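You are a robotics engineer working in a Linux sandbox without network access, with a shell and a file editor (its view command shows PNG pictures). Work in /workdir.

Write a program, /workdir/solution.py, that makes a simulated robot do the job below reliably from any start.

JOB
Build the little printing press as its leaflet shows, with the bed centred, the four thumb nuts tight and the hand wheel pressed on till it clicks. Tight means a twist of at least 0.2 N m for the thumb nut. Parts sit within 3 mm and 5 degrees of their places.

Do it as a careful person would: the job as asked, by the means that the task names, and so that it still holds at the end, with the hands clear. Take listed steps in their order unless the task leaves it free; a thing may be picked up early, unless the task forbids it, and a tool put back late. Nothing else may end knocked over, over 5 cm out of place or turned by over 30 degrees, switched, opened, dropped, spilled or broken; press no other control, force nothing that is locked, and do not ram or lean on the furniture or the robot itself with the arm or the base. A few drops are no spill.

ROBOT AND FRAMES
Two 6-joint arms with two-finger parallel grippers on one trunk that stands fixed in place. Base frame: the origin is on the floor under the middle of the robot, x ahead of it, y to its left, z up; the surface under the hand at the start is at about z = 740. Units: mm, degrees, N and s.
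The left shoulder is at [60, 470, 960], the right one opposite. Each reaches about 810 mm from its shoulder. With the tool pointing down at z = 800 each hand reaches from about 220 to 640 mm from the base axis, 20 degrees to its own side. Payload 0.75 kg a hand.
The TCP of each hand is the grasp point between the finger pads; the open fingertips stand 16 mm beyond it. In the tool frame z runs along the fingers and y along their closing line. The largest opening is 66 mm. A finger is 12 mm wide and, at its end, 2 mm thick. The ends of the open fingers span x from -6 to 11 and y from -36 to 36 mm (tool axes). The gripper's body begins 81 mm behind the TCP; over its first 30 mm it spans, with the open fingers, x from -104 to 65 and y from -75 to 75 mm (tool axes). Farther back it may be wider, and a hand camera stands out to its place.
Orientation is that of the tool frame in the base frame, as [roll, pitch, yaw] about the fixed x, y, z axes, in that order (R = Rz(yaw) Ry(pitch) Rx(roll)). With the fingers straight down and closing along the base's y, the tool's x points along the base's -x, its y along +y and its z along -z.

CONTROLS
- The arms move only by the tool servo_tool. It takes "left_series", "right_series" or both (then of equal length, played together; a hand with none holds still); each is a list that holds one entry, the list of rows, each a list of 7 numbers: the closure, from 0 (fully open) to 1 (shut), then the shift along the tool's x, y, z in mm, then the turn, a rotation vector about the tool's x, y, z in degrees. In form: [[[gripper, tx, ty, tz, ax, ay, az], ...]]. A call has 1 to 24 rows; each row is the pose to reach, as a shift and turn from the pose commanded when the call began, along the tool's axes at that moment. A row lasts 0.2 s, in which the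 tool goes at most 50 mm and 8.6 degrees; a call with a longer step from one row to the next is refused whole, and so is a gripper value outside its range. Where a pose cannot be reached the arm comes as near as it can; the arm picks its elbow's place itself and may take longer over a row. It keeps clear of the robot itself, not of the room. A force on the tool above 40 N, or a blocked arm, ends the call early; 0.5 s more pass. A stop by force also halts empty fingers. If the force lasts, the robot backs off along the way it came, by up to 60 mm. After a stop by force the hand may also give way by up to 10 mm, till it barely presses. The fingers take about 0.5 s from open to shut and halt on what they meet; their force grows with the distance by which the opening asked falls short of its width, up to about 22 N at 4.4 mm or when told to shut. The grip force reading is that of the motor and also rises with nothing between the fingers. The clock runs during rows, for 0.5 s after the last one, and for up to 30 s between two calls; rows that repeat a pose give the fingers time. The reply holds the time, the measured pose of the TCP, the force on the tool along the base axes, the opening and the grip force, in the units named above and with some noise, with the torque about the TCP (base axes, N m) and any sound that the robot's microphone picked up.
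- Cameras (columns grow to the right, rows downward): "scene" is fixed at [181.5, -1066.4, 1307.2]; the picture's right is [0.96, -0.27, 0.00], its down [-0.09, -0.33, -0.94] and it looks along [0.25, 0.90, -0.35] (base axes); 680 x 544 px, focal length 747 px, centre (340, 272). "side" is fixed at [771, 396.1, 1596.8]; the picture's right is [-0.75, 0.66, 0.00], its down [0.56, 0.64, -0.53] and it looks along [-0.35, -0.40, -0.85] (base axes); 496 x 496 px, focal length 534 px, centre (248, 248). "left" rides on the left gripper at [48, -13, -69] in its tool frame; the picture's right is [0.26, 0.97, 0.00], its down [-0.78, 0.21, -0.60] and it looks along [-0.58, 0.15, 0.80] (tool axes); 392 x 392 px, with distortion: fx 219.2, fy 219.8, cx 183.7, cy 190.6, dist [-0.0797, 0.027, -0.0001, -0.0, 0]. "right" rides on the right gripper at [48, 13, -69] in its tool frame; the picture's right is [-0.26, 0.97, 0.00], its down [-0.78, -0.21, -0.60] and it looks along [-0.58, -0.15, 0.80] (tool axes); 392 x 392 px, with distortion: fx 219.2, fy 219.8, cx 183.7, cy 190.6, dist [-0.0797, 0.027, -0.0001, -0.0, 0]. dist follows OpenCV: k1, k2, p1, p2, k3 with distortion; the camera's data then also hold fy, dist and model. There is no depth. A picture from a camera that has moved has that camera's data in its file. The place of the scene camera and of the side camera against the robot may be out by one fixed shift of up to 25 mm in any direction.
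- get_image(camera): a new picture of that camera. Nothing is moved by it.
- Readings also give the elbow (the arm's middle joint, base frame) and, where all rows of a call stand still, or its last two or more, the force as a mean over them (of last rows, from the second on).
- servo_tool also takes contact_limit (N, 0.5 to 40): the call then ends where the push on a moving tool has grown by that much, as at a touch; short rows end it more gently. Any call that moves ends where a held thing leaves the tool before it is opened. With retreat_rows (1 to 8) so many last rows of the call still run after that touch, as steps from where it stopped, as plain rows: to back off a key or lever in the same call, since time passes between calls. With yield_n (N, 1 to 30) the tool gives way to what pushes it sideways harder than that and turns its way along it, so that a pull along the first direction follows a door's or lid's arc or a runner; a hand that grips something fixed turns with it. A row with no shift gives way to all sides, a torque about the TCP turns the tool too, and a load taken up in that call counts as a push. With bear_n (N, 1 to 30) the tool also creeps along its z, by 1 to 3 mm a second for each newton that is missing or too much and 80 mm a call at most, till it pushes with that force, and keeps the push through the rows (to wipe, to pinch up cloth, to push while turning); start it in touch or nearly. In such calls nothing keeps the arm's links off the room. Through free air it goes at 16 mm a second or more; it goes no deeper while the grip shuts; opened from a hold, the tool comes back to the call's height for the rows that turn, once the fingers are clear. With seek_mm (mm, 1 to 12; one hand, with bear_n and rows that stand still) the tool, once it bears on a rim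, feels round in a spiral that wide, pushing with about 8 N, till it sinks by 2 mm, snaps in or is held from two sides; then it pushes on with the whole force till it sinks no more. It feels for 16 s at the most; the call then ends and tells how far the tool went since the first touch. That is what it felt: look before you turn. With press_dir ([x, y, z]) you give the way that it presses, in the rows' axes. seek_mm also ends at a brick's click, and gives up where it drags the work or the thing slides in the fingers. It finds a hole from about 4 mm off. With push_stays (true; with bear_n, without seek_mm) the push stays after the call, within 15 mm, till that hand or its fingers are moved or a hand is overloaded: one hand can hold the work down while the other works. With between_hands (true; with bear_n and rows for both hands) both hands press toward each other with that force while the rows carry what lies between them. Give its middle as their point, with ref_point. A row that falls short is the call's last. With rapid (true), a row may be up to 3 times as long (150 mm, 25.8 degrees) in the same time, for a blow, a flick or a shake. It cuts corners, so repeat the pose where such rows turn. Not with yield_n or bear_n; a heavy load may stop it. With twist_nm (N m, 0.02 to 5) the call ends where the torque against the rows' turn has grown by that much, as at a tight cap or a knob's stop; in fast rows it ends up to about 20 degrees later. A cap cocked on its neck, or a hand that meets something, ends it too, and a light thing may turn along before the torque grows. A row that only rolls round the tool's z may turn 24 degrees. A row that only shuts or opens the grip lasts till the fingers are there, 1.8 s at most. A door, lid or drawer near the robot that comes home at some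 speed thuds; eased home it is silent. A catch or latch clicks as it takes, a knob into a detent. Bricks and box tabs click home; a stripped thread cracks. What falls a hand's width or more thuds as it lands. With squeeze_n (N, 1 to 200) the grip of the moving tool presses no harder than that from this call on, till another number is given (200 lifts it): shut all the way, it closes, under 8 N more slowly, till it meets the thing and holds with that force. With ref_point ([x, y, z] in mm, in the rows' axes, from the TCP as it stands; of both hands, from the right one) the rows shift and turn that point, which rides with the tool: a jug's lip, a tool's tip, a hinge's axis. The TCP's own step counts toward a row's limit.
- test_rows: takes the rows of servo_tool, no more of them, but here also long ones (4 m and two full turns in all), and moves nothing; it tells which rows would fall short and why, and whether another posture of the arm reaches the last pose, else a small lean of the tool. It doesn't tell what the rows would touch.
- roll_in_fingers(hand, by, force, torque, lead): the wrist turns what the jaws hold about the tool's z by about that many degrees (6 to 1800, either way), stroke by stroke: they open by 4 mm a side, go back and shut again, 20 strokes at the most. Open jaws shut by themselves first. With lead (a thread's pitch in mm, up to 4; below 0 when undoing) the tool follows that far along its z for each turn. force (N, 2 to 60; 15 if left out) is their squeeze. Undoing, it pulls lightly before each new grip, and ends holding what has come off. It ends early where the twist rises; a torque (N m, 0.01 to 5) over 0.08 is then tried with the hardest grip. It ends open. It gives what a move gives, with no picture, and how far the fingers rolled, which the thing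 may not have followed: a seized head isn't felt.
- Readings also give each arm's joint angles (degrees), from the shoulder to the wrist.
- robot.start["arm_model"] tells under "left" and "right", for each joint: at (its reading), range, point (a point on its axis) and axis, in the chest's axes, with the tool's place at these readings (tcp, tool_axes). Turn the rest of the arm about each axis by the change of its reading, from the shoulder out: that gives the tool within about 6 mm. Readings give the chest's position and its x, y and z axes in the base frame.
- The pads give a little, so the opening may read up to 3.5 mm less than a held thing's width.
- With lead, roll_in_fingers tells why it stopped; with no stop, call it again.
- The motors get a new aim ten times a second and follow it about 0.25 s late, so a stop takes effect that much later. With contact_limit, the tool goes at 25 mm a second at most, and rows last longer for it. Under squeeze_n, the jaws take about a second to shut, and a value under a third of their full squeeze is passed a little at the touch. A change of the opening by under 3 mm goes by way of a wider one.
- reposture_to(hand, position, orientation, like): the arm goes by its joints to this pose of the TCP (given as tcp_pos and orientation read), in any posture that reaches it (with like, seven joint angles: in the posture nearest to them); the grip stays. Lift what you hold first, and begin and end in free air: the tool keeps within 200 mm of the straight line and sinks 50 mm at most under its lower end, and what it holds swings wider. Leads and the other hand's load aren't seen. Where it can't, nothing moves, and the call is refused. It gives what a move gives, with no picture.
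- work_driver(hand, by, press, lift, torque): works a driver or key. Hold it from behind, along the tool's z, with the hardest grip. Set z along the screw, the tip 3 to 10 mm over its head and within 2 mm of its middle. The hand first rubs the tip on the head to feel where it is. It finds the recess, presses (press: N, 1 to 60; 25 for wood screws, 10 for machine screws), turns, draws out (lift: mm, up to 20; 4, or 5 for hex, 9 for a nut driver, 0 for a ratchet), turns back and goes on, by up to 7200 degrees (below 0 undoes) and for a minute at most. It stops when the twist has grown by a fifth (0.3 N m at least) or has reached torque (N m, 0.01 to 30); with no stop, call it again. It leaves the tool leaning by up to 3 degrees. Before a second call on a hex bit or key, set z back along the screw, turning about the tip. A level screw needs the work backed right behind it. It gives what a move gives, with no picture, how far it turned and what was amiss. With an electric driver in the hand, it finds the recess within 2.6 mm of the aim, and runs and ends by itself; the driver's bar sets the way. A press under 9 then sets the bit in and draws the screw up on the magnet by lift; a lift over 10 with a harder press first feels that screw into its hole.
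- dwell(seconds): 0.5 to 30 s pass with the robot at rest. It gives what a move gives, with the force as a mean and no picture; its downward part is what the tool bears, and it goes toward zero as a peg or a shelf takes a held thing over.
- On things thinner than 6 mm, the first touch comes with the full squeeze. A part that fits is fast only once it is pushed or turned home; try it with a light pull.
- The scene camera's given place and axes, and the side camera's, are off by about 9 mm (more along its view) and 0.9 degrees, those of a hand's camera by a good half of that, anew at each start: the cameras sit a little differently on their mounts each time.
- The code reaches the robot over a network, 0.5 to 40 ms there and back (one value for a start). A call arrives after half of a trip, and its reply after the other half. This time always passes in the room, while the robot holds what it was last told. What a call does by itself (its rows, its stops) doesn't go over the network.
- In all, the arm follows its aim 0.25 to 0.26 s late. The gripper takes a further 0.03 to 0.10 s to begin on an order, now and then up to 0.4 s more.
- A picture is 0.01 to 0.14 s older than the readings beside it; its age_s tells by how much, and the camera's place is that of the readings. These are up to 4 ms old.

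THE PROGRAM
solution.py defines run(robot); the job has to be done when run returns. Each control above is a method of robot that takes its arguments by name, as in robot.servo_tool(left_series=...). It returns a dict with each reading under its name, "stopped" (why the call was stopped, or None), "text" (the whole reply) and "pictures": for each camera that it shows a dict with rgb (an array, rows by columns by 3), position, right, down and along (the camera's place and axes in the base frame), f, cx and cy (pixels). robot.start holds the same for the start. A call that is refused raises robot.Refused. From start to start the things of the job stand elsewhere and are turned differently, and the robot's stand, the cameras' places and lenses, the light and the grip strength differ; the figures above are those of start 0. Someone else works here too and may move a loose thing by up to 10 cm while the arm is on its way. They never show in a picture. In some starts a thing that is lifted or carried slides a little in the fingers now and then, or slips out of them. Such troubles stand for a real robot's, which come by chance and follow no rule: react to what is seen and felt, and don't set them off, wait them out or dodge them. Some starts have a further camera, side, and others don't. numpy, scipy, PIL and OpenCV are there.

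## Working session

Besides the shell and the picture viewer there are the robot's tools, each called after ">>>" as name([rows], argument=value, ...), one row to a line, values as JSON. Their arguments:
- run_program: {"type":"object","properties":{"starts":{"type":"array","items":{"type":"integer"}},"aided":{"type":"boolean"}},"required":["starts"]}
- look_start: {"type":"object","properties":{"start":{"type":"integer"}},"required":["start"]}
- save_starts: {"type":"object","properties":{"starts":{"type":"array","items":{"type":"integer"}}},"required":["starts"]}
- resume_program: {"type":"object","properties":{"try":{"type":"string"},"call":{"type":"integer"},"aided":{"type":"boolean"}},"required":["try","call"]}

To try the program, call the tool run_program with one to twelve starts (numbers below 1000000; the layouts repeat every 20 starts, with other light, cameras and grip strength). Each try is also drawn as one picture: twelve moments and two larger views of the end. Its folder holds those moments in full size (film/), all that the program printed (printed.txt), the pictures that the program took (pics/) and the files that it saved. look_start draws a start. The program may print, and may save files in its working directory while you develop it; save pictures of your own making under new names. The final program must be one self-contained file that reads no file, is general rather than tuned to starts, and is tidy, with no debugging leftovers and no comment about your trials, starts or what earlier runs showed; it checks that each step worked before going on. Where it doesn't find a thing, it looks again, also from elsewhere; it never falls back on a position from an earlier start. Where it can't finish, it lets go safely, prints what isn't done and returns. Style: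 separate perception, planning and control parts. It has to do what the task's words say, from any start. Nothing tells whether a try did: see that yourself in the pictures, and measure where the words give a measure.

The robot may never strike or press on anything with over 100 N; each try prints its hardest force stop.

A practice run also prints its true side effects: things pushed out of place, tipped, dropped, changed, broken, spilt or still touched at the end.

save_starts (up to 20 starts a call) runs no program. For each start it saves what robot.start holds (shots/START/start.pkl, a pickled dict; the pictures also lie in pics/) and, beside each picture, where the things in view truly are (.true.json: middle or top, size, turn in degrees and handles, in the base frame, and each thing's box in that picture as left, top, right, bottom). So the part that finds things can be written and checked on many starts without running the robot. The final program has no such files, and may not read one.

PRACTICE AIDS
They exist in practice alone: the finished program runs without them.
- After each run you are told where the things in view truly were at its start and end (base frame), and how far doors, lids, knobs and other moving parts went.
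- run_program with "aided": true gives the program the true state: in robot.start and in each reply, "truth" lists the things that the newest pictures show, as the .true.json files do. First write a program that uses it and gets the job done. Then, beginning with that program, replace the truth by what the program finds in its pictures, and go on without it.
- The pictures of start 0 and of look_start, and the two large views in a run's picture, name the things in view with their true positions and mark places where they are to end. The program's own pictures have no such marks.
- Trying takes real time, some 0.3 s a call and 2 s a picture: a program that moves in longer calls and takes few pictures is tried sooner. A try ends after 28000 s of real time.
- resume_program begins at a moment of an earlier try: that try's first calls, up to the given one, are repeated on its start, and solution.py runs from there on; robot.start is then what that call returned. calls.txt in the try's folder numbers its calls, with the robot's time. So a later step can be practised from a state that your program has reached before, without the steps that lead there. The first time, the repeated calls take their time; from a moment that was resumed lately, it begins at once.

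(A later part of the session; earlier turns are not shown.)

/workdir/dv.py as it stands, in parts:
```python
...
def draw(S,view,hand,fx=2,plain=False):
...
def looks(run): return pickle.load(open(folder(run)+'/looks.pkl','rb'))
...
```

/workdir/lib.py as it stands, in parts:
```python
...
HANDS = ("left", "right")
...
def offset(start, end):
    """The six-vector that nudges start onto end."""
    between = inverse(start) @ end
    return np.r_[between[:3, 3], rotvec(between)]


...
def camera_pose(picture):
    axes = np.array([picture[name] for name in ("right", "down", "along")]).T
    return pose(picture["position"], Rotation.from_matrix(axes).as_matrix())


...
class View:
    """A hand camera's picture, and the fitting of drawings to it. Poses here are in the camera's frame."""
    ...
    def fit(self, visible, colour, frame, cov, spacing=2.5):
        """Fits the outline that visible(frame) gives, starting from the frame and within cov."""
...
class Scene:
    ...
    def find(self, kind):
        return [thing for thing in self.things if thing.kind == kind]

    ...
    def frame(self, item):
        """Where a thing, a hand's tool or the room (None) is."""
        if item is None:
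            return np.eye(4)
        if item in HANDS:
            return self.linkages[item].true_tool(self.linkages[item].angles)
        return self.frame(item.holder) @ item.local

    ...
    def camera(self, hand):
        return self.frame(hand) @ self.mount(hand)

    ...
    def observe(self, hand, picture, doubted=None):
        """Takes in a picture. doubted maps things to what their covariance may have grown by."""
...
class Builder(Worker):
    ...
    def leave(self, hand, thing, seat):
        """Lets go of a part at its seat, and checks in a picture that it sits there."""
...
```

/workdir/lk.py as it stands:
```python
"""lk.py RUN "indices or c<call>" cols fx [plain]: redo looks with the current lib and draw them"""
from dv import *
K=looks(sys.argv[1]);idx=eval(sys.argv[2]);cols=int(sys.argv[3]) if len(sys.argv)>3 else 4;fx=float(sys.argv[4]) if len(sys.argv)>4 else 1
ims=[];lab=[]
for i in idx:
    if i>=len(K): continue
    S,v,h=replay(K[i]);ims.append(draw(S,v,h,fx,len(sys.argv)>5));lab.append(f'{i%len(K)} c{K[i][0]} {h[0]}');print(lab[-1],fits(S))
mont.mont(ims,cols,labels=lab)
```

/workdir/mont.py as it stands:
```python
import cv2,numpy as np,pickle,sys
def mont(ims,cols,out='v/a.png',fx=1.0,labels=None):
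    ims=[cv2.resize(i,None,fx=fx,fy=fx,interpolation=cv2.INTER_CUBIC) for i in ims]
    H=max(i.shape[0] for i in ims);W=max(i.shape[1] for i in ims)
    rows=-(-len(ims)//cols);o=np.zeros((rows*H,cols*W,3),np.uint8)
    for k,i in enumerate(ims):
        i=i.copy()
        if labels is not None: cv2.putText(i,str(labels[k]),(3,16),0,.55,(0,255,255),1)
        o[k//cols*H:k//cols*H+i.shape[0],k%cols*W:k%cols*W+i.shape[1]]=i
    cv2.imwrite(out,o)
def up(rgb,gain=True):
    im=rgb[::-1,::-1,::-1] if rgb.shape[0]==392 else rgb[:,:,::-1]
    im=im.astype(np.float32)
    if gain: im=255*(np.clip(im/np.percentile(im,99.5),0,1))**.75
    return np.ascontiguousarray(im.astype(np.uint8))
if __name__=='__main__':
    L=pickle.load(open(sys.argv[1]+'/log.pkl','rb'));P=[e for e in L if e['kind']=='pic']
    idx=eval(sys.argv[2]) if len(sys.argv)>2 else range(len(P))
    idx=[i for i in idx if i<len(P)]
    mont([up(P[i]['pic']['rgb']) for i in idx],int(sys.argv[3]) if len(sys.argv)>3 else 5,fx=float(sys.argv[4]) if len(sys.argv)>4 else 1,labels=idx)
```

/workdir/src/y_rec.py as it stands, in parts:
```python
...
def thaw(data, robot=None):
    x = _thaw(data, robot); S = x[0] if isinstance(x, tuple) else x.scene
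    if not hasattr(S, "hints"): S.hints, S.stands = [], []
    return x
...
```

```bash
cd /workdir && for s in 60 61 62 64 65 66 67; do echo "--- $s"; grep -E "^seated" runs/023_start$s/printed.txt | grep -v "nut" | cut -c8-110 | tr -s ' ' | head -24; done
```

```text
--- 60
saddle [ 0.3 0.1 0.4 -0.2 -0.1 0.2] [96.9 55.1 68.5] 227.2
saddle [ 0.4 0.2 -0.3 -0.2 0.1 0. ] [90.9 60.1 67.8] 270.9
black roller [-0.1 0.2 -0.1 0. 0.1 0.5] [86.7 59.9 96.5] 313.9
rest [-0. -0.1 -0.2 0.2 0.3 -0.1] [100. 74.1 91.3] 355.8
rest [ 0.2 -1.1 5.3 1.7 0.3 -0.5] [ 92.1 47.4 100. ] 399.2
rest [-0.1 0.2 0.4 0. -0. -0.1] [ 98.7 58.3 100. ] 458.5
spacer [-0.2 -0.3 0.3 0.2 0.2 0.5] [93.5 46.8 73.1] 508.5
spacer [-0.5 -0.4 0.7 -0. -0.1 0. ] [90.6 58.9 76. ] 573.8
bed [ 0.6 -0.1 -0.2 0.1 0. 0.1] [100. 67.6 75. ] 670.6
silver roller [-0.8 0.7 -0.2 0. 0.3 0.2] [63.8 39.5 80.4] 766.6
clamp [ 0.8 -1.9 3.7 -3.8 2.1 1.4] [93.8 74.2 63.5] 813.0
clamp [ 0.1 -0.3 0.8 0.3 0.4 0.1] [100. 80. 62.7] 849.4
clamp [-0.2 -0. 0.3 0.2 -0. 0. ] [97.9 69.9 56.4] 898.7
--- 61
saddle [ 0.3 0.2 -0.3 -0.2 -0. 0.2] [97.6 39.7 52.9] 252.8
saddle [-0.4 0.5 -0.1 -0.3 -0.1 0. ] [99. 57.5 53.5] 297.8
black roller [-0.9 1.1 -0.5 -0. -0.2 -0.3] [92.6 56.6 97. ] 340.0
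rest [ 0.2 0.4 -0.1 0. 0. 0. ] [100. 77.6 100. ] 378.9
rest [-0.3 0. 0.5 0. 0. -0. ] [100. 73.5 100. ] 416.2
spacer [-0.2 -0.4 0.2 -0.1 -0. 0.1] [100. 77.4 66. ] 451.8
spacer [-0.3 0.1 0.2 -0.3 -0. -0.2] [100. 54.6 62.1] 487.0
bed [-0.3 -1.2 -0.8 -0.2 0.3 -0.1] [100. 66.1 76.4] 574.0
--- 62
saddle [-0.4 -1.2 3.1 -3.3 1.3 1.3] [87.3 55.2 68.8] 251.8
saddle [ 0.5 -0.5 0.2 -0.5 0.2 0.2] [97. 54.1 60.5] 287.5
saddle [-0.4 0.2 0.3 0.2 0. 0. ] [99.1 61.6 66.1] 326.2
black roller [-0.6 0.1 -0.1 -0. -0.4 0. ] [91.8 57.3 93.3] 369.2
rest [ 0.1 -0.3 0.3 0.1 0. 0. ] [100. 75.9 100. ] 400.5
rest [-0.5 -0.1 5. -0.1 1.8 0.1] [ 92.8 42.6 100. ] 444.6
rest [-0.5 -0.5 5. 0.2 2. 0.3] [ 96.6 42.3 100. ] 478.4
rest [ 0.3 -0. 2.6 -0.1 0.5 0.5] [100. 52. 100.] 517.2
rest [ 0.8 -0.8 4.4 -0. 0.7 0.4] [100. 43.4 100. ] 593.6
rest [-0.4 -0.1 4.9 0.2 1.6 0.3] [ 88.2 42. 100. ] 624.1
rest [ 0.6 -0.4 3.6 -0.2 0.6 0.8] [100. 45.4 100. ] 655.5
rest [-0.7 -0. 4.7 0.1 2.4 0.4] [ 85.5 40.9 100. ] 686.8
rest [ 0. -0.3 5.7 0.2 1.3 0.7] [ 96.6 41.7 100. ] 734.6
rest [-0.6 0.1 5.1 0.1 2.2 0.1] [ 87.8 42.3 100. ] 765.6
rest [-0.1 -0.5 5.2 0.2 1.5 0.4] [ 96.6 42.7 100. ] 802.4
rest [ 0.2 -0.3 4.6 0. 0.5 0.5] [100. 42.9 100. ] 922.5
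--- 64
saddle [-0. -1.4 2.1 -2. 0.6 0.5] [85.8 52.8 70.8] 190.9
saddle [-0.3 -0.1 -0.3 -0.2 0.2 0.5] [90.4 60.4 60.6] 228.0
saddle [ 0.2 0. 0. -0.4 -0.2 -0.1] [100. 50.4 59.7] 265.8
black roller [ 0. 0.3 -0.7 0. -0.3 -0.1] [95.5 62.7 96.2] 308.5
rest [ 0.5 0.5 0.2 -0. -0. -0. ] [100. 76.6 100. ] 348.9
rest [ 0.6 -1.1 5.5 -0.7 0.5 -0.2] [ 95. 43.2 100. ] 383.0
rest [ 0.1 -0.5 4.7 0.5 0.4 -0.3] [ 96.5 42.5 100. ] 418.8
rest [ 0. -0.5 4.4 0.2 0.3 -0.3] [ 97.3 43.9 100. ] 445.6
rest [ 0.1 -0.6 5.1 0.5 0.3 -0.3] [ 94.5 38. 100. ] 475.7
rest [-0.2 -0.8 4.8 -2. 1.1 -0.1] [ 94.6 43.7 100. ] 502.0
rest [0.2 0.2 0.2 0. 0. 0. ] [100. 51. 100.] 528.9
spacer [ 0.7 -3.9 4.8 -3.6 -0.6 0.7] [81.9 68.5 80.5] 569.8
spacer [ 0.1 -0.2 0.9 -0.2 0.1 0. ] [100. 77.5 65.4] 609.1
spacer [-0. -0.2 0.5 0. 0. 0.1] [94.6 52.7 66.9] 649.2
bed [-0.7 -0.5 -0.3 0.1 0.1 0.1] [99.4 73.2 80.6] 743.6
silver roller [ 0.7 0.6 0.2 -0. 0. -0.2] [90. 41.7 78.4] 820.9
clamp [ 0.1 0.1 0.9 -0.6 0.1 0.2] [100. 70.4 53.4] 855.5
clamp [-0.2 -0.8 2.2 -1.5 -0.7 -0.4] [90.5 72.2 53.4] 902.7
--- 65
saddle [ 0.4 0. 0. -0.2 0.2 -0. ] [100. 55.2 55.7] 215.3
saddle [ 0.3 -0.7 -0.2 -0.1 -0.5 -0.3] [89.2 59.3 76.5] 256.8
black roller [-0.3 0.2 -0.7 0. 0.4 0.3] [89.1 64.1 96.9] 298.0
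rest [-0.1 0.4 0.8 -0.2 0.1 0.1] [ 95.2 73.3 100. ] 337.1
rest [ 1. -0.4 4.9 0.1 0.7 -0.2] [ 99. 46.9 100. ] 375.7
rest [ 1.1 -1.4 7.4 1.6 0.5 -0.5] [ 93.5 37.4 100. ] 486.3
rest [ 0.3 -0.3 6. 0.3 1.3 -0.1] [ 95.2 43.9 100. ] 513.1
rest [ 0.9 -1.2 7. 1.8 0.5 -0.8] [ 98. 40.8 100. ] 548.0
rest [ 0.9 -1.1 7.4 1.8 0.6 -0.6] [ 98.3 39.5 100. ] 579.8
rest [ 1.1 -0.7 6. 0.4 0.7 -0.3] [ 98.8 41.1 100. ] 809.6
rest [ 0.3 -0.3 0.4 -0. 0. 0.1] [ 98.3 52.3 100. ] 846.3
spacer [ 0.6 -1.2 2.2 -1.7 -0.7 -0.1] [97.9 67.7 67.4] 891.4
spacer [ 0.7 -3.3 5.2 -3.3 -0.2 0.2] [91.7 58.9 78.2] 933.8
spacer [-0.5 -0.3 1.8 -1.2 2.6 -0.1] [100. 70.8 58.9] 979.0
spacer [-0.8 0. 0.6 0.1 -0. 0. ] [94.4 54.1 72.3] 1250.1
bed [ 0.6 -0.5 0.3 -0. 0.2 0.1] [99.2 70.5 77.1] 1286.3
silver roller [-0.1 0.4 0.3 -0. -0.1 0.2] [85.4 39.8 85.4] 1524.8
clamp [-0. -0.1 -0.1 0.1 0. -0.2] [96.2 69.4 52.8] 1562.9
clamp [-0.3 0.3 0.4 0.3 0. 0. ] [97.5 70.2 73.3] 1599.4
--- 66
saddle [ 0.1 0. 0. -0.4 0. 0. ] [96.9 54.1 68. ] 231.2
saddle [ 0.3 0.3 -0.2 -0.4 0. 0. ] [97.9 60.4 65.5] 266.9
black roller [-0.6 0.5 -0.6 0. -0.5 -0.1] [92.5 60.2 96.3] 311.9
rest [ 0. -0. 0.6 -0.2 -0. 0.2] [100. 75.9 91.7] 355.0
rest [-0.2 0.3 0.2 -0.1 0. -0.1] [100. 61.7 100. ] 391.4
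spacer [ 0.6 -1.9 2.2 -1.4 2. 1.7] [70.3 62.9 78.6] 431.4
spacer [ 0.1 -0.7 0.8 -0.2 0.1 0. ] [91.9 58.9 76.4] 465.3
spacer [-0.3 0.4 -0. 0. 0.3 -0.2] [89. 56.2 63.8] 505.4
bed [ 0.5 -0.7 -0.2 -0.1 -0.1 0. ] [98.8 68.3 75.7] 556.3
--- 67
saddle [-0.6 0. -0.1 -0.3 0. 0.2] [96. 58. 69.4] 296.6
saddle [-0.3 -0.1 -0.1 -0.2 -0.3 -0.1] [100. 61.7 61.8] 347.1
black roller [-0.8 0.6 -0.8 0. 0.3 0.4] [94.9 67.1 96.3] 387.2
rest [-0.2 1.6 4.6 0.7 1.2 -0. ] [ 86.6 65. 100. ] 424.7
rest [ 0.2 0.3 0.2 -0.1 -0. 0. ] [ 98.3 75.7 100. ] 464.3
rest [ 1.1 -1.4 6.2 1.3 0.5 -0.5] [ 85.4 28.4 100. ] 498.8
rest [ 0.3 -0.4 6.1 1.6 1. -0.8] [ 98. 29. 100.] 537.8
rest [0.3 0. 0.2 0.2 0. 0.1] [ 99.5 35.2 100. ] 567.0
spacer [-0.3 -0.4 0.5 -0.7 0.2 -0.1] [100. 72.7 60.6] 605.9
spacer [ 0.2 0. -0.1 0.1 0.1 -0.2] [96.1 49.5 69.4] 644.7
bed [-0.2 -0.5 0.1 -0.1 -0.2 0.1] [98.6 73.8 75. ] 1063.8
silver roller [-0.1 0.3 0.2 0. -0.1 0.1] [87.5 38.8 86.6] 1127.0
clamp [ 0.8 -0.5 3.2 -3.8 2. 0.5] [99.6 74.5 57.4] 1161.2
clamp [-0. -0.9 3.2 -2.5 2.9 0.6] [95.1 72.9 54.5] 1189.1
clamp [ 0.8 -0.6 1.7 -1.8 -0.2 0.3] [95.1 76. 52.7] 1241.9
clamp [-0.6 0.1 0. 0.1 0.2 -0.1] [85.7 73.8 66.8] 1285.5
```

```bash
cd /workdir && cat runs/023_start64/printed.txt | sed -n '/== 2 black/,/== 4 rest/p' | cut -c1-140 | head -70; python3 -c "
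from dv import *
K=looks('023_start64')
print([(i,k[0],k[1][0]) for i,k in enumerate(K) if 150<k[0]<330])"
```

```text
== 2 black roller call 198 clock 308.5 real 491
pick left rest [487.3 254.6 762.7] tilt 0 20 19.6 321.8
peck rest [0. 0.] [-0.1 -0.3 12.4 -0.2  0.1  0.2]
   slide 8.5 None [-0.3  0.5  9.9 -0.1  0.   0.2] [-2.7, 3.4, 6.1]
   slide 5.4 1.4 [-0.2  0.6  9.8 -0.1  0.   0.1] [-6.3, 10.4, 11.8]
peck rest [0. 0.] [ 0.4 -0.3 13.2  0.4 -0.1  0.1]
   slide 8.5 None [-0.4  0.3  9.7  0.1 -0.2 -0. ] [-7.9, 11.6, 4.5]
   slide 5.2 1.2 [-0.8  0.1  6.6 -0.1 -0.2  0. ] [-1.3, 1.3, 6.1]
   slide 2.1 2.6 [-1.   0.1  0.3 -0.2 -0.   0. ] [-9.3, 14.6, 4.4]
   slide -3.7 0.8 [-0.7  0.3  0.3 -0.1 -0.   0. ] [-7.9, 11.2, 9.7]
seated rest [ 0.5  0.5  0.2 -0.  -0.  -0. ] [100.   76.6 100. ] 348.9
== 3 rest call 229 clock 348.9 real 552
pick right rest [ 510.8 -301.1  762.7] tilt 0 20 19.4 363.0
peck rest [0. 0.] [-0.3  0.  13.5  0.1  0.1 -0.1]
   slide 8.5 None [ 0.4 -0.1  8.7 -0.  -0.1  0. ] [-0.4, 1.5, 3.8]
   slide 4.2 0.2 [ 0.4 -0.   2.5 -0.  -0.1  0. ] [-2.1, -4.1, 2.3]
   slide -1.5 -1.0 [0.1 0.2 0.2 0.  0.  0.1] [0.5, 2.3, 5.8]
seated rest [ 0.6 -1.1  5.5 -0.7  0.5 -0.2] [ 95.   43.2 100. ] 383.0
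TROUBLE the rest does not sit at its place 383.0
pick right rest [261.7  22.7 783. ] tilt 1 20 19.3 393.4
peck rest [0. 0.] [-0.2 -0.2 12.3 -0.2  0.2  0. ]
   slide 8.5 None [-1.   0.7  9.9  0.2  0.4 -0.1] [1.9, 3.6, 4.8]
   slide 5.4 1.4 [-0.9  0.4  9.   0.2  0.3  0.1] [-7.2, -18.6, 7.1]
peck rest [0. 0.] [ 0.7 -0.1 13.7 -0.2  0.  -0. ]
   slide 8.5 None [-0.1  0.   9.   0.2  0.1 -0. ] [-0.8, -3.0, 3.0]
   slide 4.5 0.5 [-0.5  0.3  3.9  0.2  0.1 -0. ] [-0.5, -0.6, 4.4]
   slide -1 -0.1 [-0.2  0.6  0.4  0.1  0.1  0.1] [-1.1, -2.2, 7.4]
   slide -3.6 1.2 [-0.3  0.7  0.4  0.1  0.1  0.1] [-2.2, -3.3, 11.8]
seated rest [ 0.1 -0.5  4.7  0.5  0.4 -0.3] [ 96.5  42.5 100. ] 418.8
TROUBLE the rest does not sit at its place 418.8
pick right rest [261.9  23.2 783.1] tilt 1 20 19.5 429.7
peck rest [0. 0.] [ 0.2 -0.1 13.8 -0.2  0.3  0.1]
   slide 8.5 None [-0.5  0.4  7.2  0.2  0.  -0.2] [-3.7, -9.5, 2.6]
   slide 2.7 -1.0 [ 0.4  0.3  2.6  0.1 -0.2 -0.2] [-1.1, -0.4, 3.1]
   slide -1.4 -1.0 [ 0.1  0.3  0.5  0.1 -0.1 -0. ] [0.1, 0.4, 7.1]
   slide -3.5 1.0 [-0.3  0.5  0.3  0.2  0.  -0. ] [-0.5, -1.4, 13.4]
seated rest [ 0.  -0.5  4.4  0.2  0.3 -0.3] [ 97.3  43.9 100. ] 445.6
TROUBLE the rest does not sit at its place 445.6
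pick right rest [262.6  23.3 781.6] tilt 1 20 19.3 457.1
peck rest [0. 0.] [-0.6  0.4 11.7 -0.2  0.4 -0. ]
   slide 8.5 None [ 0.1  0.1  8.4 -0.   0.1 -0. ] [-5.5, -13.7, 1.0]
   slide 3.9 -0.1 [-0.5  0.3  4.6  0.  -0.2 -0. ] [-6.1, -17.9, 3.0]
   slide -1 0.6 [-0.8  0.4  0.4  0.1 -0.1 -0. ] [0.7, 1.1, 9.3]
   slide -3.6 2.0 [-0.9  0.3  0.3  0.1  0.  -0. ] [0.4, 0.6, 12.4]
seated rest [ 0.1 -0.6  5.1  0.5  0.3 -0.3] [ 94.5  38.  100. ] 475.7
TROUBLE the rest does not sit at its place 475.7
pick right rest [261.9  23.2 783.5] tilt 1 20 19.4 485.4
peck rest [0. 0.] [ 0.4 -0.2 13.6 -0.5 -0.3  0.2]
   slide 8.5 None [-0.8  1.5 10.2  0.3  0.3  0.3] [3.2, 9.1, 8.5]
   slide 5.7 1.7 [-0.5  0.2  4.3  0.3  0.2  0.1] [0.4, -0.2, 3.8]
   slide -1 0.3 [-0.4  0.4  0.6  0.2  0.2 -0.1] [-6.5, -13.3, 6.0]
   slide -3.4 1.9 [-0.5  0.4  0.5  0.2  0.2 -0.1] [-8.3, -17.5, 10.6]
seated rest [-0.2 -0.8  4.8 -2.   1.1 -0.1] [ 94.6  43.7 100. ] 502.0
TROUBLE the rest does not sit at its place 502.0
pick right rest [262.   23.4 781.9] tilt 3 20 19.6 513.4
peck rest [0. 0.] [ 0.3 -0.3 13.2 -0.2 -0.1 -0.1]
   slide 8.5 None [ 0.1  0.5  7.8 -0.   0.   0.1] [0.3, 3.1, 3.5]
   slide 3.3 -0.7 [ 0.4  0.5  2.8 -0.  -0.1  0.1] [0.2, 0.0, 4.0]
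   slide -1.2 -1.0 [-0.   0.5  0.3 -0.  -0.1  0.1] [-1.8, -2.7, 6.1]
seated rest [0.2 0.2 0.2 0.  0.  0. ] [100.  51. 100.] 528.9
== 4 rest call 384 clock 528.9 real 820
[(40, 155, 'r'), (41, 157, 'r'), (42, 159, 'r'), (43, 172, 'r'), (44, 175, 'r'), (45, 177, 'r'), (46, 183, 'r'), (47, 185, 'r'), (48, 187, 'r'), (49, 198, 'r'), (50, 201, 'l'), (51, 203, 'l'), (52, 207, 'l'), (53, 209, 'l'), (54, 211, 'l'), (55, 219, 'l'), (56, 229, 'l'), (57, 232, 'r'), (58, 234, 'r'), (59, 240, 'r'), (60, 243, 'r'), (61, 245, 'r'), (62, 253, 'r'), (63, 257, 'r'), (64, 259, 'r'), (65, 263, 'r'), (66, 265, 'r'), (67, 267, 'r'), (68, 275, 'r'), (69, 287, 'r'), (70, 291, 'r'), (71, 293, 'r'), (72, 298, 'r'), (73, 300, 'r'), (74, 302, 'r'), (75, 311, 'r'), (76, 315, 'r'), (77, 317, 'r'), (78, 322, 'r'), (79, 324, 'r'), (80, 326, 'r')]
```

```bash
cd /workdir && python3 lk.py 023_start64 "[62,68,75]" 3 1.7 plain && cp v/a.png v/b.png && python3 lk.py 023_start64 "[62,68,75]" 3 1.7
```

```text
62 c253 r base:0.91/0.78 clamp:1.00/0.86 spacer:0.99/0.47 rest*:0.93/0.35 saddle*:1.00/0.69 black *:0.92/0.53 rest*:0.95/0.43
68 c275 r base:0.94/0.73 clamp:1.00/0.85 spacer:0.98/0.48 rest*:0.93/0.35 black *:0.94/0.43 rest*:0.99/0.45
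75 c311 r base:0.93/0.78 clamp:1.00/0.86 spacer:0.98/0.47 rest*:0.94/0.34 saddle*:1.00/0.66 black *:0.96/0.52 rest*:0.97/0.44
62 c253 r base:0.91/0.78 clamp:1.00/0.86 spacer:0.99/0.47 rest*:0.93/0.35 saddle*:1.00/0.69 black *:0.92/0.53 rest*:0.95/0.43
68 c275 r base:0.94/0.73 clamp:1.00/0.85 spacer:0.98/0.48 rest*:0.93/0.35 black *:0.94/0.43 rest*:0.99/0.45
75 c311 r base:0.93/0.78 clamp:1.00/0.86 spacer:0.98/0.47 rest*:0.94/0.34 saddle*:1.00/0.66 black *:0.96/0.52 rest*:0.97/0.44
```

View /workdir/v/a.png

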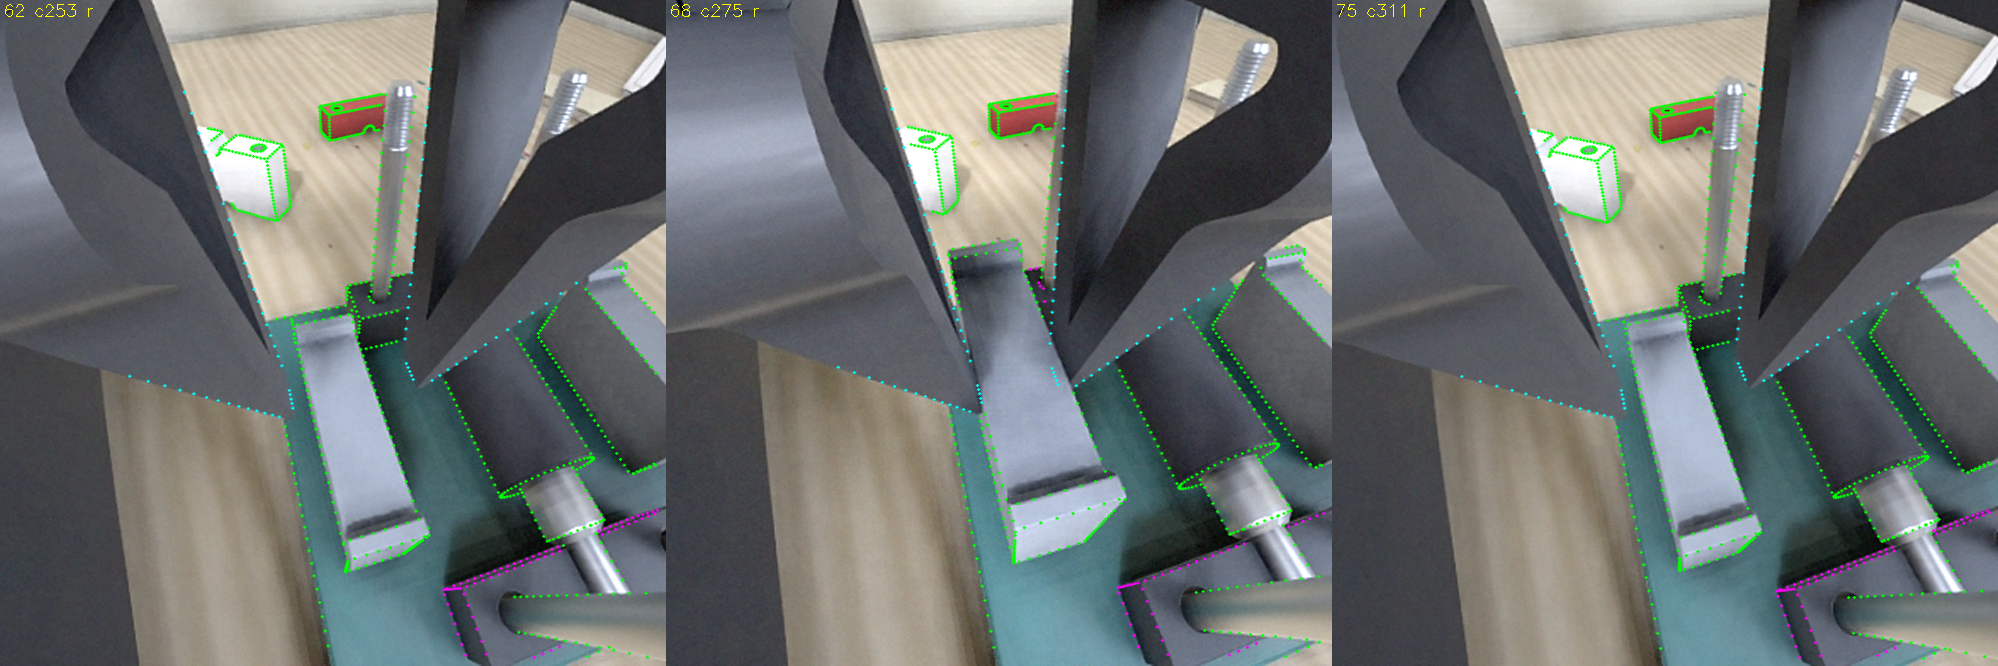

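View /workdir/v/b.png

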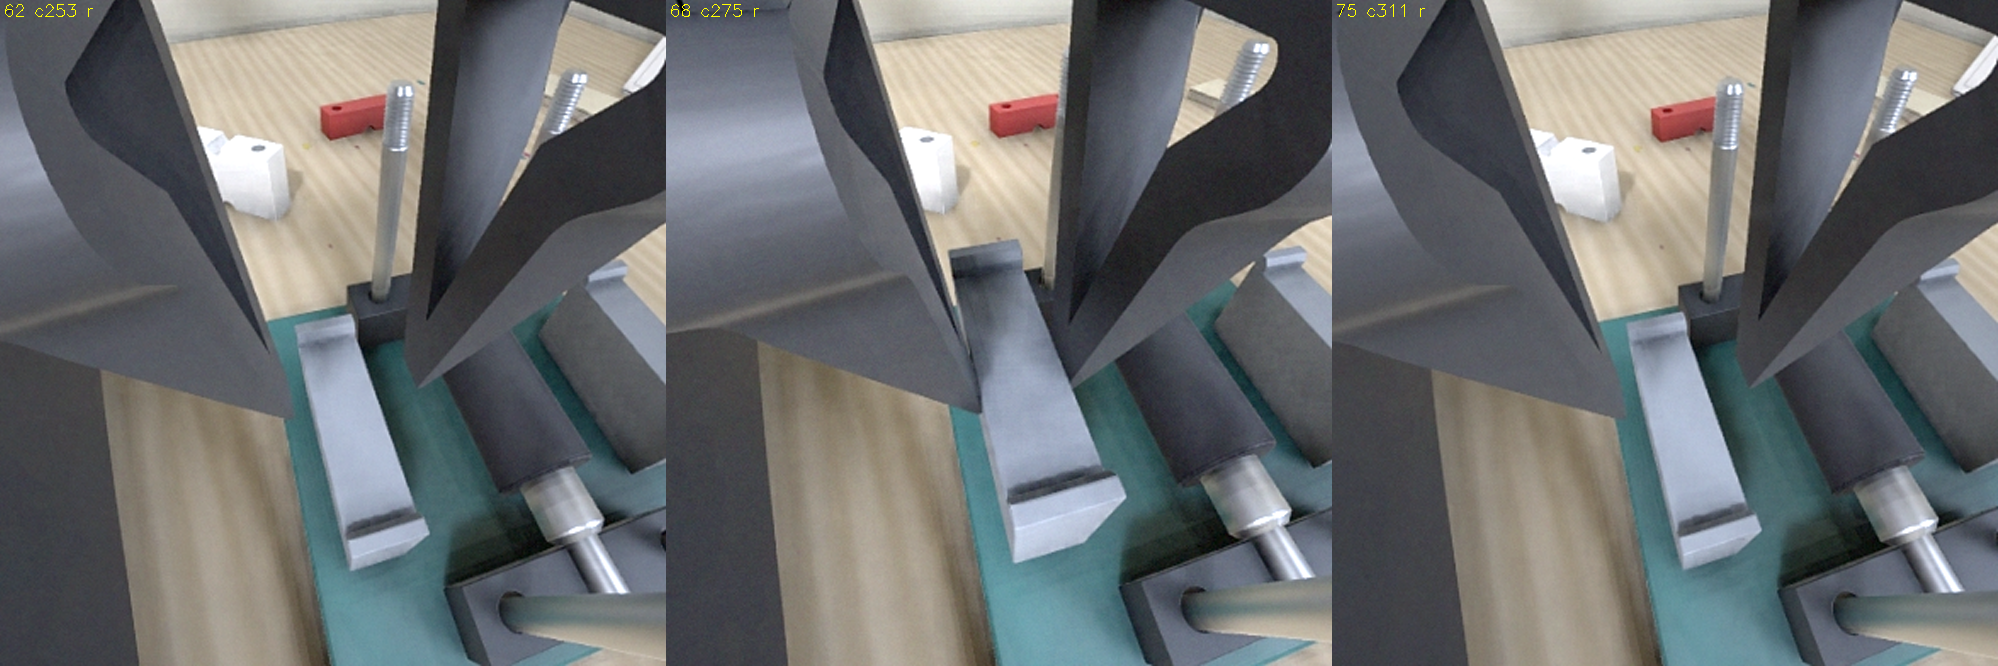

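```bash
cd /workdir && cat > ts.py <<'E'
"""all looks taken by leave(): tight against loose fit"""
from dv import *
ims=[];lab=[]
for s in sys.argv[1].split():
    K=looks('023_start'+s if len(s)==2 else s)
    for i,(n,h,p,data) in enumerate(K):
        S,d=thaw(data)
        th=[t for t in (d or {}) if t.holder not in HANDS and t.holder is not None]
        if not th: continue
        out=[]
        for loose in (0,1):
            S,d=thaw(data);t=[t for t in d if t.holder not in HANDS][0];L0=t.local.copy()
            v=S.observe(h,p,d if loose else {t:d[t]*1e-6})
            out.append((offset(L0,t.local),t.fit and np.array(t.fit[3:])[[0,1,4]]*(100,100,1)))
            if loose==0: im0=draw(S,v,h,1.3)
        if np.linalg.norm(out[1][0][:3])>1.8 and t.kind not in('wheel',):
            print(s,i,t.kind,*out[0],'|',*out[1])
            if t.kind!='rest' and t.kind!='nut': ims+=[im0,draw(S,v,h,1.3)];lab+=[f'{s} {i} tight','loose']
if ims: mont.mont(ims[:12],4,labels=lab[:12])
E
python3 ts.py "60 62 64 67 66"
```

```text
60 61 rest [-0.2  0.2  0.1  0.  -0.   0. ] [ 99.2  57.9 107.3] | [-1.1 -0.2  5.3  0.3 -1.7 -0.5] [ 92.1  47.4 103.8]
60 122 clamp [ 0.3 -0.4  1.2 -0.2  0.5  0.4] [92.8 74.6 57.2] | [ 0.8 -1.9  3.7 -3.8  2.1  1.4] [ 93.8  74.2 107. ]
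60 155 nut [-0.1  0.1 -2.3  0.2 -0.   0. ] [95.  75.  70.1] | [-0.1  0.1 -2.4  0.2 -0.   0. ] [96.1 75.5 70.9]
62 41 saddle [-0.4 -0.1  0.6 -0.3 -0.1  0.3] [95.5 56.4 58.8] | [-0.4 -1.2  3.1 -3.3  1.3  1.3] [87.3 55.2 66.3]
62 72 rest [ 0.2  0.1  0.6 -0.  -0.1  0. ] [99.  45.9 91.9] | [-0.1  0.5  5.   1.8  0.1  0.1] [92.8 42.6 92.5]
62 79 rest [-0.2  0.1  0.7 -0.  -0.1  0.1] [100.   46.   89.7] | [-0.5  0.5  5.   2.  -0.2  0.3] [96.6 42.3 94. ]
62 86 rest [ 0.  -0.1  1.7  0.3 -0.   0.3] [100.   51.9  89.8] | [-0.  -0.3  2.6  0.5  0.1  0.5] [100.  52.  90.]
62 98 rest [-0.4 -0.4  0.8 -0.1 -0.1  0.1] [100.   43.1  96.4] | [-0.8 -0.8  4.4  0.7  0.   0.4] [100.   43.4  96.2]
62 104 rest [ 0.1  0.1  0.7 -0.1 -0.1  0.2] [100.   44.9  87.1] | [-0.1  0.4  4.9  1.6 -0.2  0.3] [88.2 42.  79.4]
62 110 rest [-0.2 -0.2  1.2  0.1  0.1  0.4] [95.  45.8 79.7] | [-0.4 -0.6  3.6  0.6  0.2  0.8] [100.   45.4  86.4]
62 116 rest [ 0.1  0.1  0.7 -0.1 -0.   0.2] [100.   45.6  90. ] | [-0.   0.7  4.7  2.4 -0.1  0.4] [85.5 40.9 75.4]
62 124 rest [-0.   0.   1.  -0.  -0.1  0.2] [98.4 41.9 89. ] | [-0.3 -0.   5.7  1.3 -0.2  0.7] [96.6 41.7 94.4]
62 130 rest [ 0.2  0.1  0.8 -0.  -0.   0. ] [100.   46.6  86. ] | [ 0.1  0.6  5.1  2.2 -0.1  0.1] [87.8 42.3 77.7]
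62 137 rest [-0.2  0.1  0.9 -0.1  0.   0.2] [100.   43.5  88.5] | [-0.5  0.1  5.2  1.5 -0.2  0.4] [96.6 42.7 94.8]
62 153 rest [-0.   0.1  1.5  0.  -0.1  0.3] [92.1 41.3 76.1] | [-0.3 -0.2  4.6  0.5 -0.   0.5] [100.   42.9  91.2]
64 31 saddle [-0.2 -0.1  0.1 -0.3  0.1  0.2] [98.5 59.7 72.5] | [-0.  -1.4  2.1 -2.   0.6  0.5] [85.8 52.8 53.3]
64 62 rest [-0.1 -0.3  0.4  0.   0.  -0. ] [99.4 40.5 73. ] | [-1.1 -0.6  5.5  0.5  0.7 -0.2] [95.  43.2 98.9]
64 69 rest [ 0.2  0.2  0.3  0.  -0.  -0. ] [99.1 44.3 78.7] | [-0.5 -0.1  4.7  0.4 -0.5 -0.3] [ 96.5  42.5 104.1]
64 75 rest [ 0.1  0.2  0.4 -0.   0.  -0.1] [99.6 40.9 74.6] | [-0.5 -0.   4.4  0.3 -0.2 -0.3] [ 97.3  43.9 105.8]
64 81 rest [ 0.2  0.2  0.3  0.  -0.  -0. ] [ 99.2  47.8 105.8] | [-0.6 -0.1  5.1  0.3 -0.5 -0.3] [ 94.5  38.  100.6]
64 87 rest [ 0.2  0.1  0.4 -0.  -0.1 -0. ] [100.   47.6 102.5] | [-0.8  0.2  4.8  1.1  2.  -0.1] [ 94.6  43.7 100.6]
64 99 spacer [ 0.1 -0.8  0.6 -0.1  0.   0.3] [98.1 66.1 99.3] | [ 0.7 -3.9  4.8 -3.6 -0.6  0.7] [81.9 68.5 86.2]
64 153 clamp [-0.1 -0.2  0.7 -0.  -0.1 -0. ] [86.  71.2 63.6] | [-0.2 -0.8  2.2 -1.5 -0.7 -0.4] [90.5 72.2 70.8]
67 70 rest [ 0.7 -0.8  1.5 -1.2  0.3  0.3] [91.5 71.8 78.6] | [ 1.6  0.2  4.6  1.2 -0.7 -0. ] [86.6 65.  81.6]
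67 84 rest [-0.3 -0.3  0.1  0.  -0.1 -0.1] [99.2 36.2 87.1] | [-1.4 -1.1  6.2  0.5 -1.3 -0.5] [85.4 28.4 69.1]
67 91 rest [ 0.1  0.2  0.2  0.1 -0.2 -0.3] [100.   36.1  70.8] | [-0.4 -0.3  6.1  1.  -1.6 -0.8] [ 98.  29. 109.]
67 220 clamp [ 0.4  0.1  0.8 -0.6  0.5 -0. ] [99.4 73.7 64.7] | [ 0.8 -0.5  3.2 -3.8  2.   0.5] [99.6 74.5 89.2]
67 226 clamp [ 0.1 -0.4  1.9 -0.9  0.5  0.3] [95.9 72.7 82.8] | [-0.  -0.9  3.2 -2.5  2.9  0.6] [95.1 72.9 89.8]
67 235 clamp [ 0.4 -0.1  0.8 -0.6  0.3  0. ] [99.2 74.9 84.3] | [ 0.8 -0.6  1.7 -1.8 -0.2  0.3] [95.1 76.  66.3]
67 280 nut [-0.2 -0.1 -2.7  0.   0.   0. ] [84.1 77.8 43.2] | [-0.2 -0.1 -2.5  0.   0.   0. ] [83.2 77.6 42.7]
66 73 spacer [ 0.  -0.7  0.7 -0.1  0.1  0.2] [89.9 58.5 99.1] | [ 0.6 -1.9  2.2 -1.4  2.   1.7] [70.3 62.9 39.3]
```

View /workdir/v/a.png

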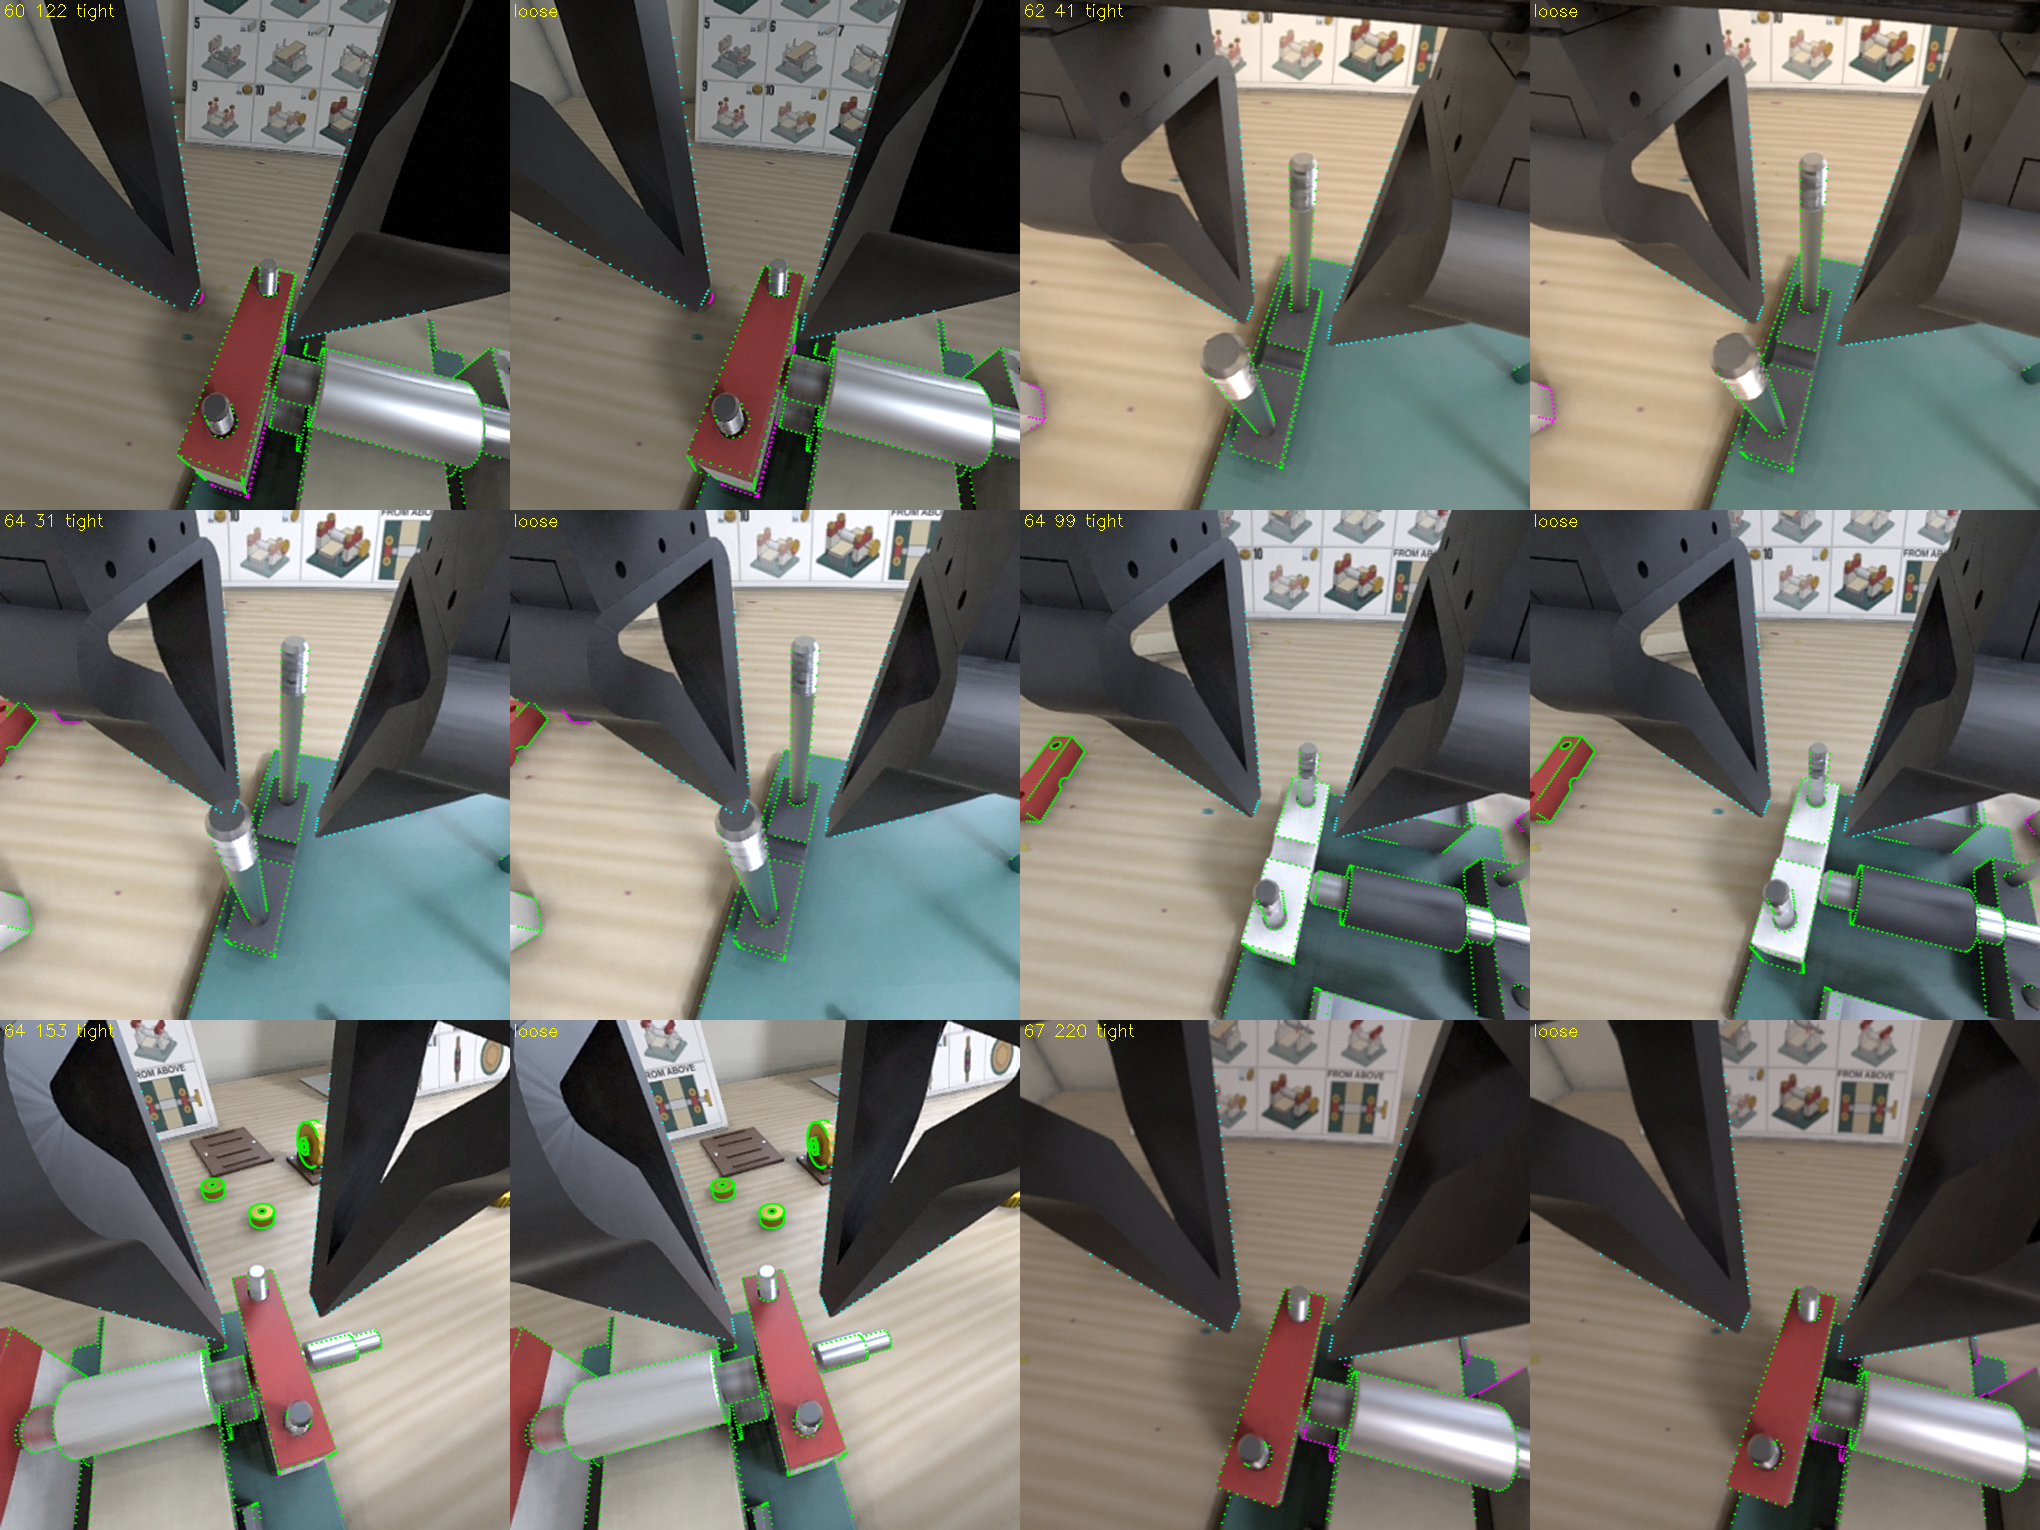

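```bash
cd /workdir && cat > tl.py <<'E'
"""tl.py "starts" kind: looks in which a kind is in plain view at short range, with its fit"""
from dv import *
ims=[];lab=[];kind=sys.argv[2];lim=float(sys.argv[3]) if len(sys.argv)>3 else 200
for s in sys.argv[1].split():
    K=looks('023_start'+s if len(s)==2 else s);c=0
    for i,(n,h,p,data) in enumerate(K):
        S,d=thaw(data)
        T=[t for t in S.find(kind) if t.holder is None]
        if not T: continue
        cam=camera_pose(p)
        if np.linalg.norm(cam[:3,3]-S.frame(T[0])[:3,3])>lim: continue
        F0=S.frame(T[0]);lost=T[0].lost;f0=View.fit;got=[]
        def fit(self,vis,col,*a):
            f=f0(self,vis,col,*a)
            if f and col==T[0].shape.colour and np.linalg.norm((S.camera(h)@f.frame)[:3,3]-F0[:3,3])<30: got.append((np.array(f[3:6])*100).round().tolist())
            return f
        View.fit=fit;v=S.observe(h,p,d);View.fit=f0
        print(s,i,n,'lost' if lost else '',F0[:3,3],'->',S.frame(T[0])[:3,3],bool(T[0].fit),got[:3])
        if c<2: ims.append(draw(S,v,h,1.3,len(sys.argv)>4));lab.append(f'{s} {i}')
        c+=1
        if c>=3: break
mont.mont(ims[:12],4,labels=lab[:12])
E
python3 tl.py "60 61 64 65 66 67" "silver roller" 190
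```

```text
60 42 167  [ 670.1 -161.   760.8] -> [ 670.4 -160.7  760.7] True [[78.0, 33.0, 86.0]]
60 43 169  [ 670.4 -160.7  760.7] -> [ 670.3 -160.8  760.8] True [[79.0, 25.0, 61.0]]
60 44 177  [ 670.3 -160.8  760.8] -> [ 670.2 -160.8  760.9] True [[69.0, 31.0, 54.0]]
61 49 187  [ 679.8 -164.3  759.4] -> [ 679.1 -160.9  760.1] True [[69.0, 31.0, 90.0]]
61 50 189  [ 679.1 -160.9  760.1] -> [ 679.2 -160.9  760.1] False [[52.0, 23.0, 64.0]]
61 51 194  [ 679.2 -160.9  760.1] -> [ 679.2 -160.7  760.1] False [[62.0, 20.0, 62.0]]
64 45 177  [ 686.7 -147.2  759.9] -> [ 686.6 -146.8  760.1] True [[72.0, 25.0, 63.0]]
64 46 183  [ 686.6 -146.8  760.1] -> [ 686.6 -146.8  760.2] True [[72.0, 27.0, 54.0]]
64 130 540  [ 686.6 -146.7  760. ] -> [ 686.6 -146.7  760. ] False [[85.0, 11.0, 84.0], [33.0, 11.0, 85.0]]
65 38 169  [ 681.2 -154.4  759.5] -> [ 680.4 -154.1  760.1] True [[82.0, 36.0, 96.0]]
65 39 171  [ 680.4 -154.1  760.1] -> [ 680.3 -154.1  760.1] True [[71.0, 26.0, 65.0]]
65 40 178  [ 680.3 -154.1  760.1] -> [ 680.1 -154.1  760.3] True [[73.0, 27.0, 59.0]]
66 49 175  [ 684.4 -148.4  759.8] -> [ 684.4 -148.4  759.7] False [[71.0, 17.0, 72.0]]
66 50 182  [ 684.4 -148.4  759.7] -> [ 684.5 -148.4  759.7] False [[70.0, 14.0, 53.0]]
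66 94 383  [ 684.2 -149.2  759.7] -> [ 684.2 -149.2  759.7] False [[85.0, 11.0, 85.0], [84.0, 11.0, 85.0]]
67 37 117  [ 688.3 -144.4  760.5] -> [ 688.1 -143.9  760.6] True [[89.0, 23.0, 28.0]]
67 38 119  [ 688.1 -143.9  760.6] -> [ 688.2 -143.9  760.6] False []
67 39 125  [ 688.2 -143.9  760.6] -> [ 688.2 -143.9  760.6] False [[94.0, 1.0, 11.0]]
```

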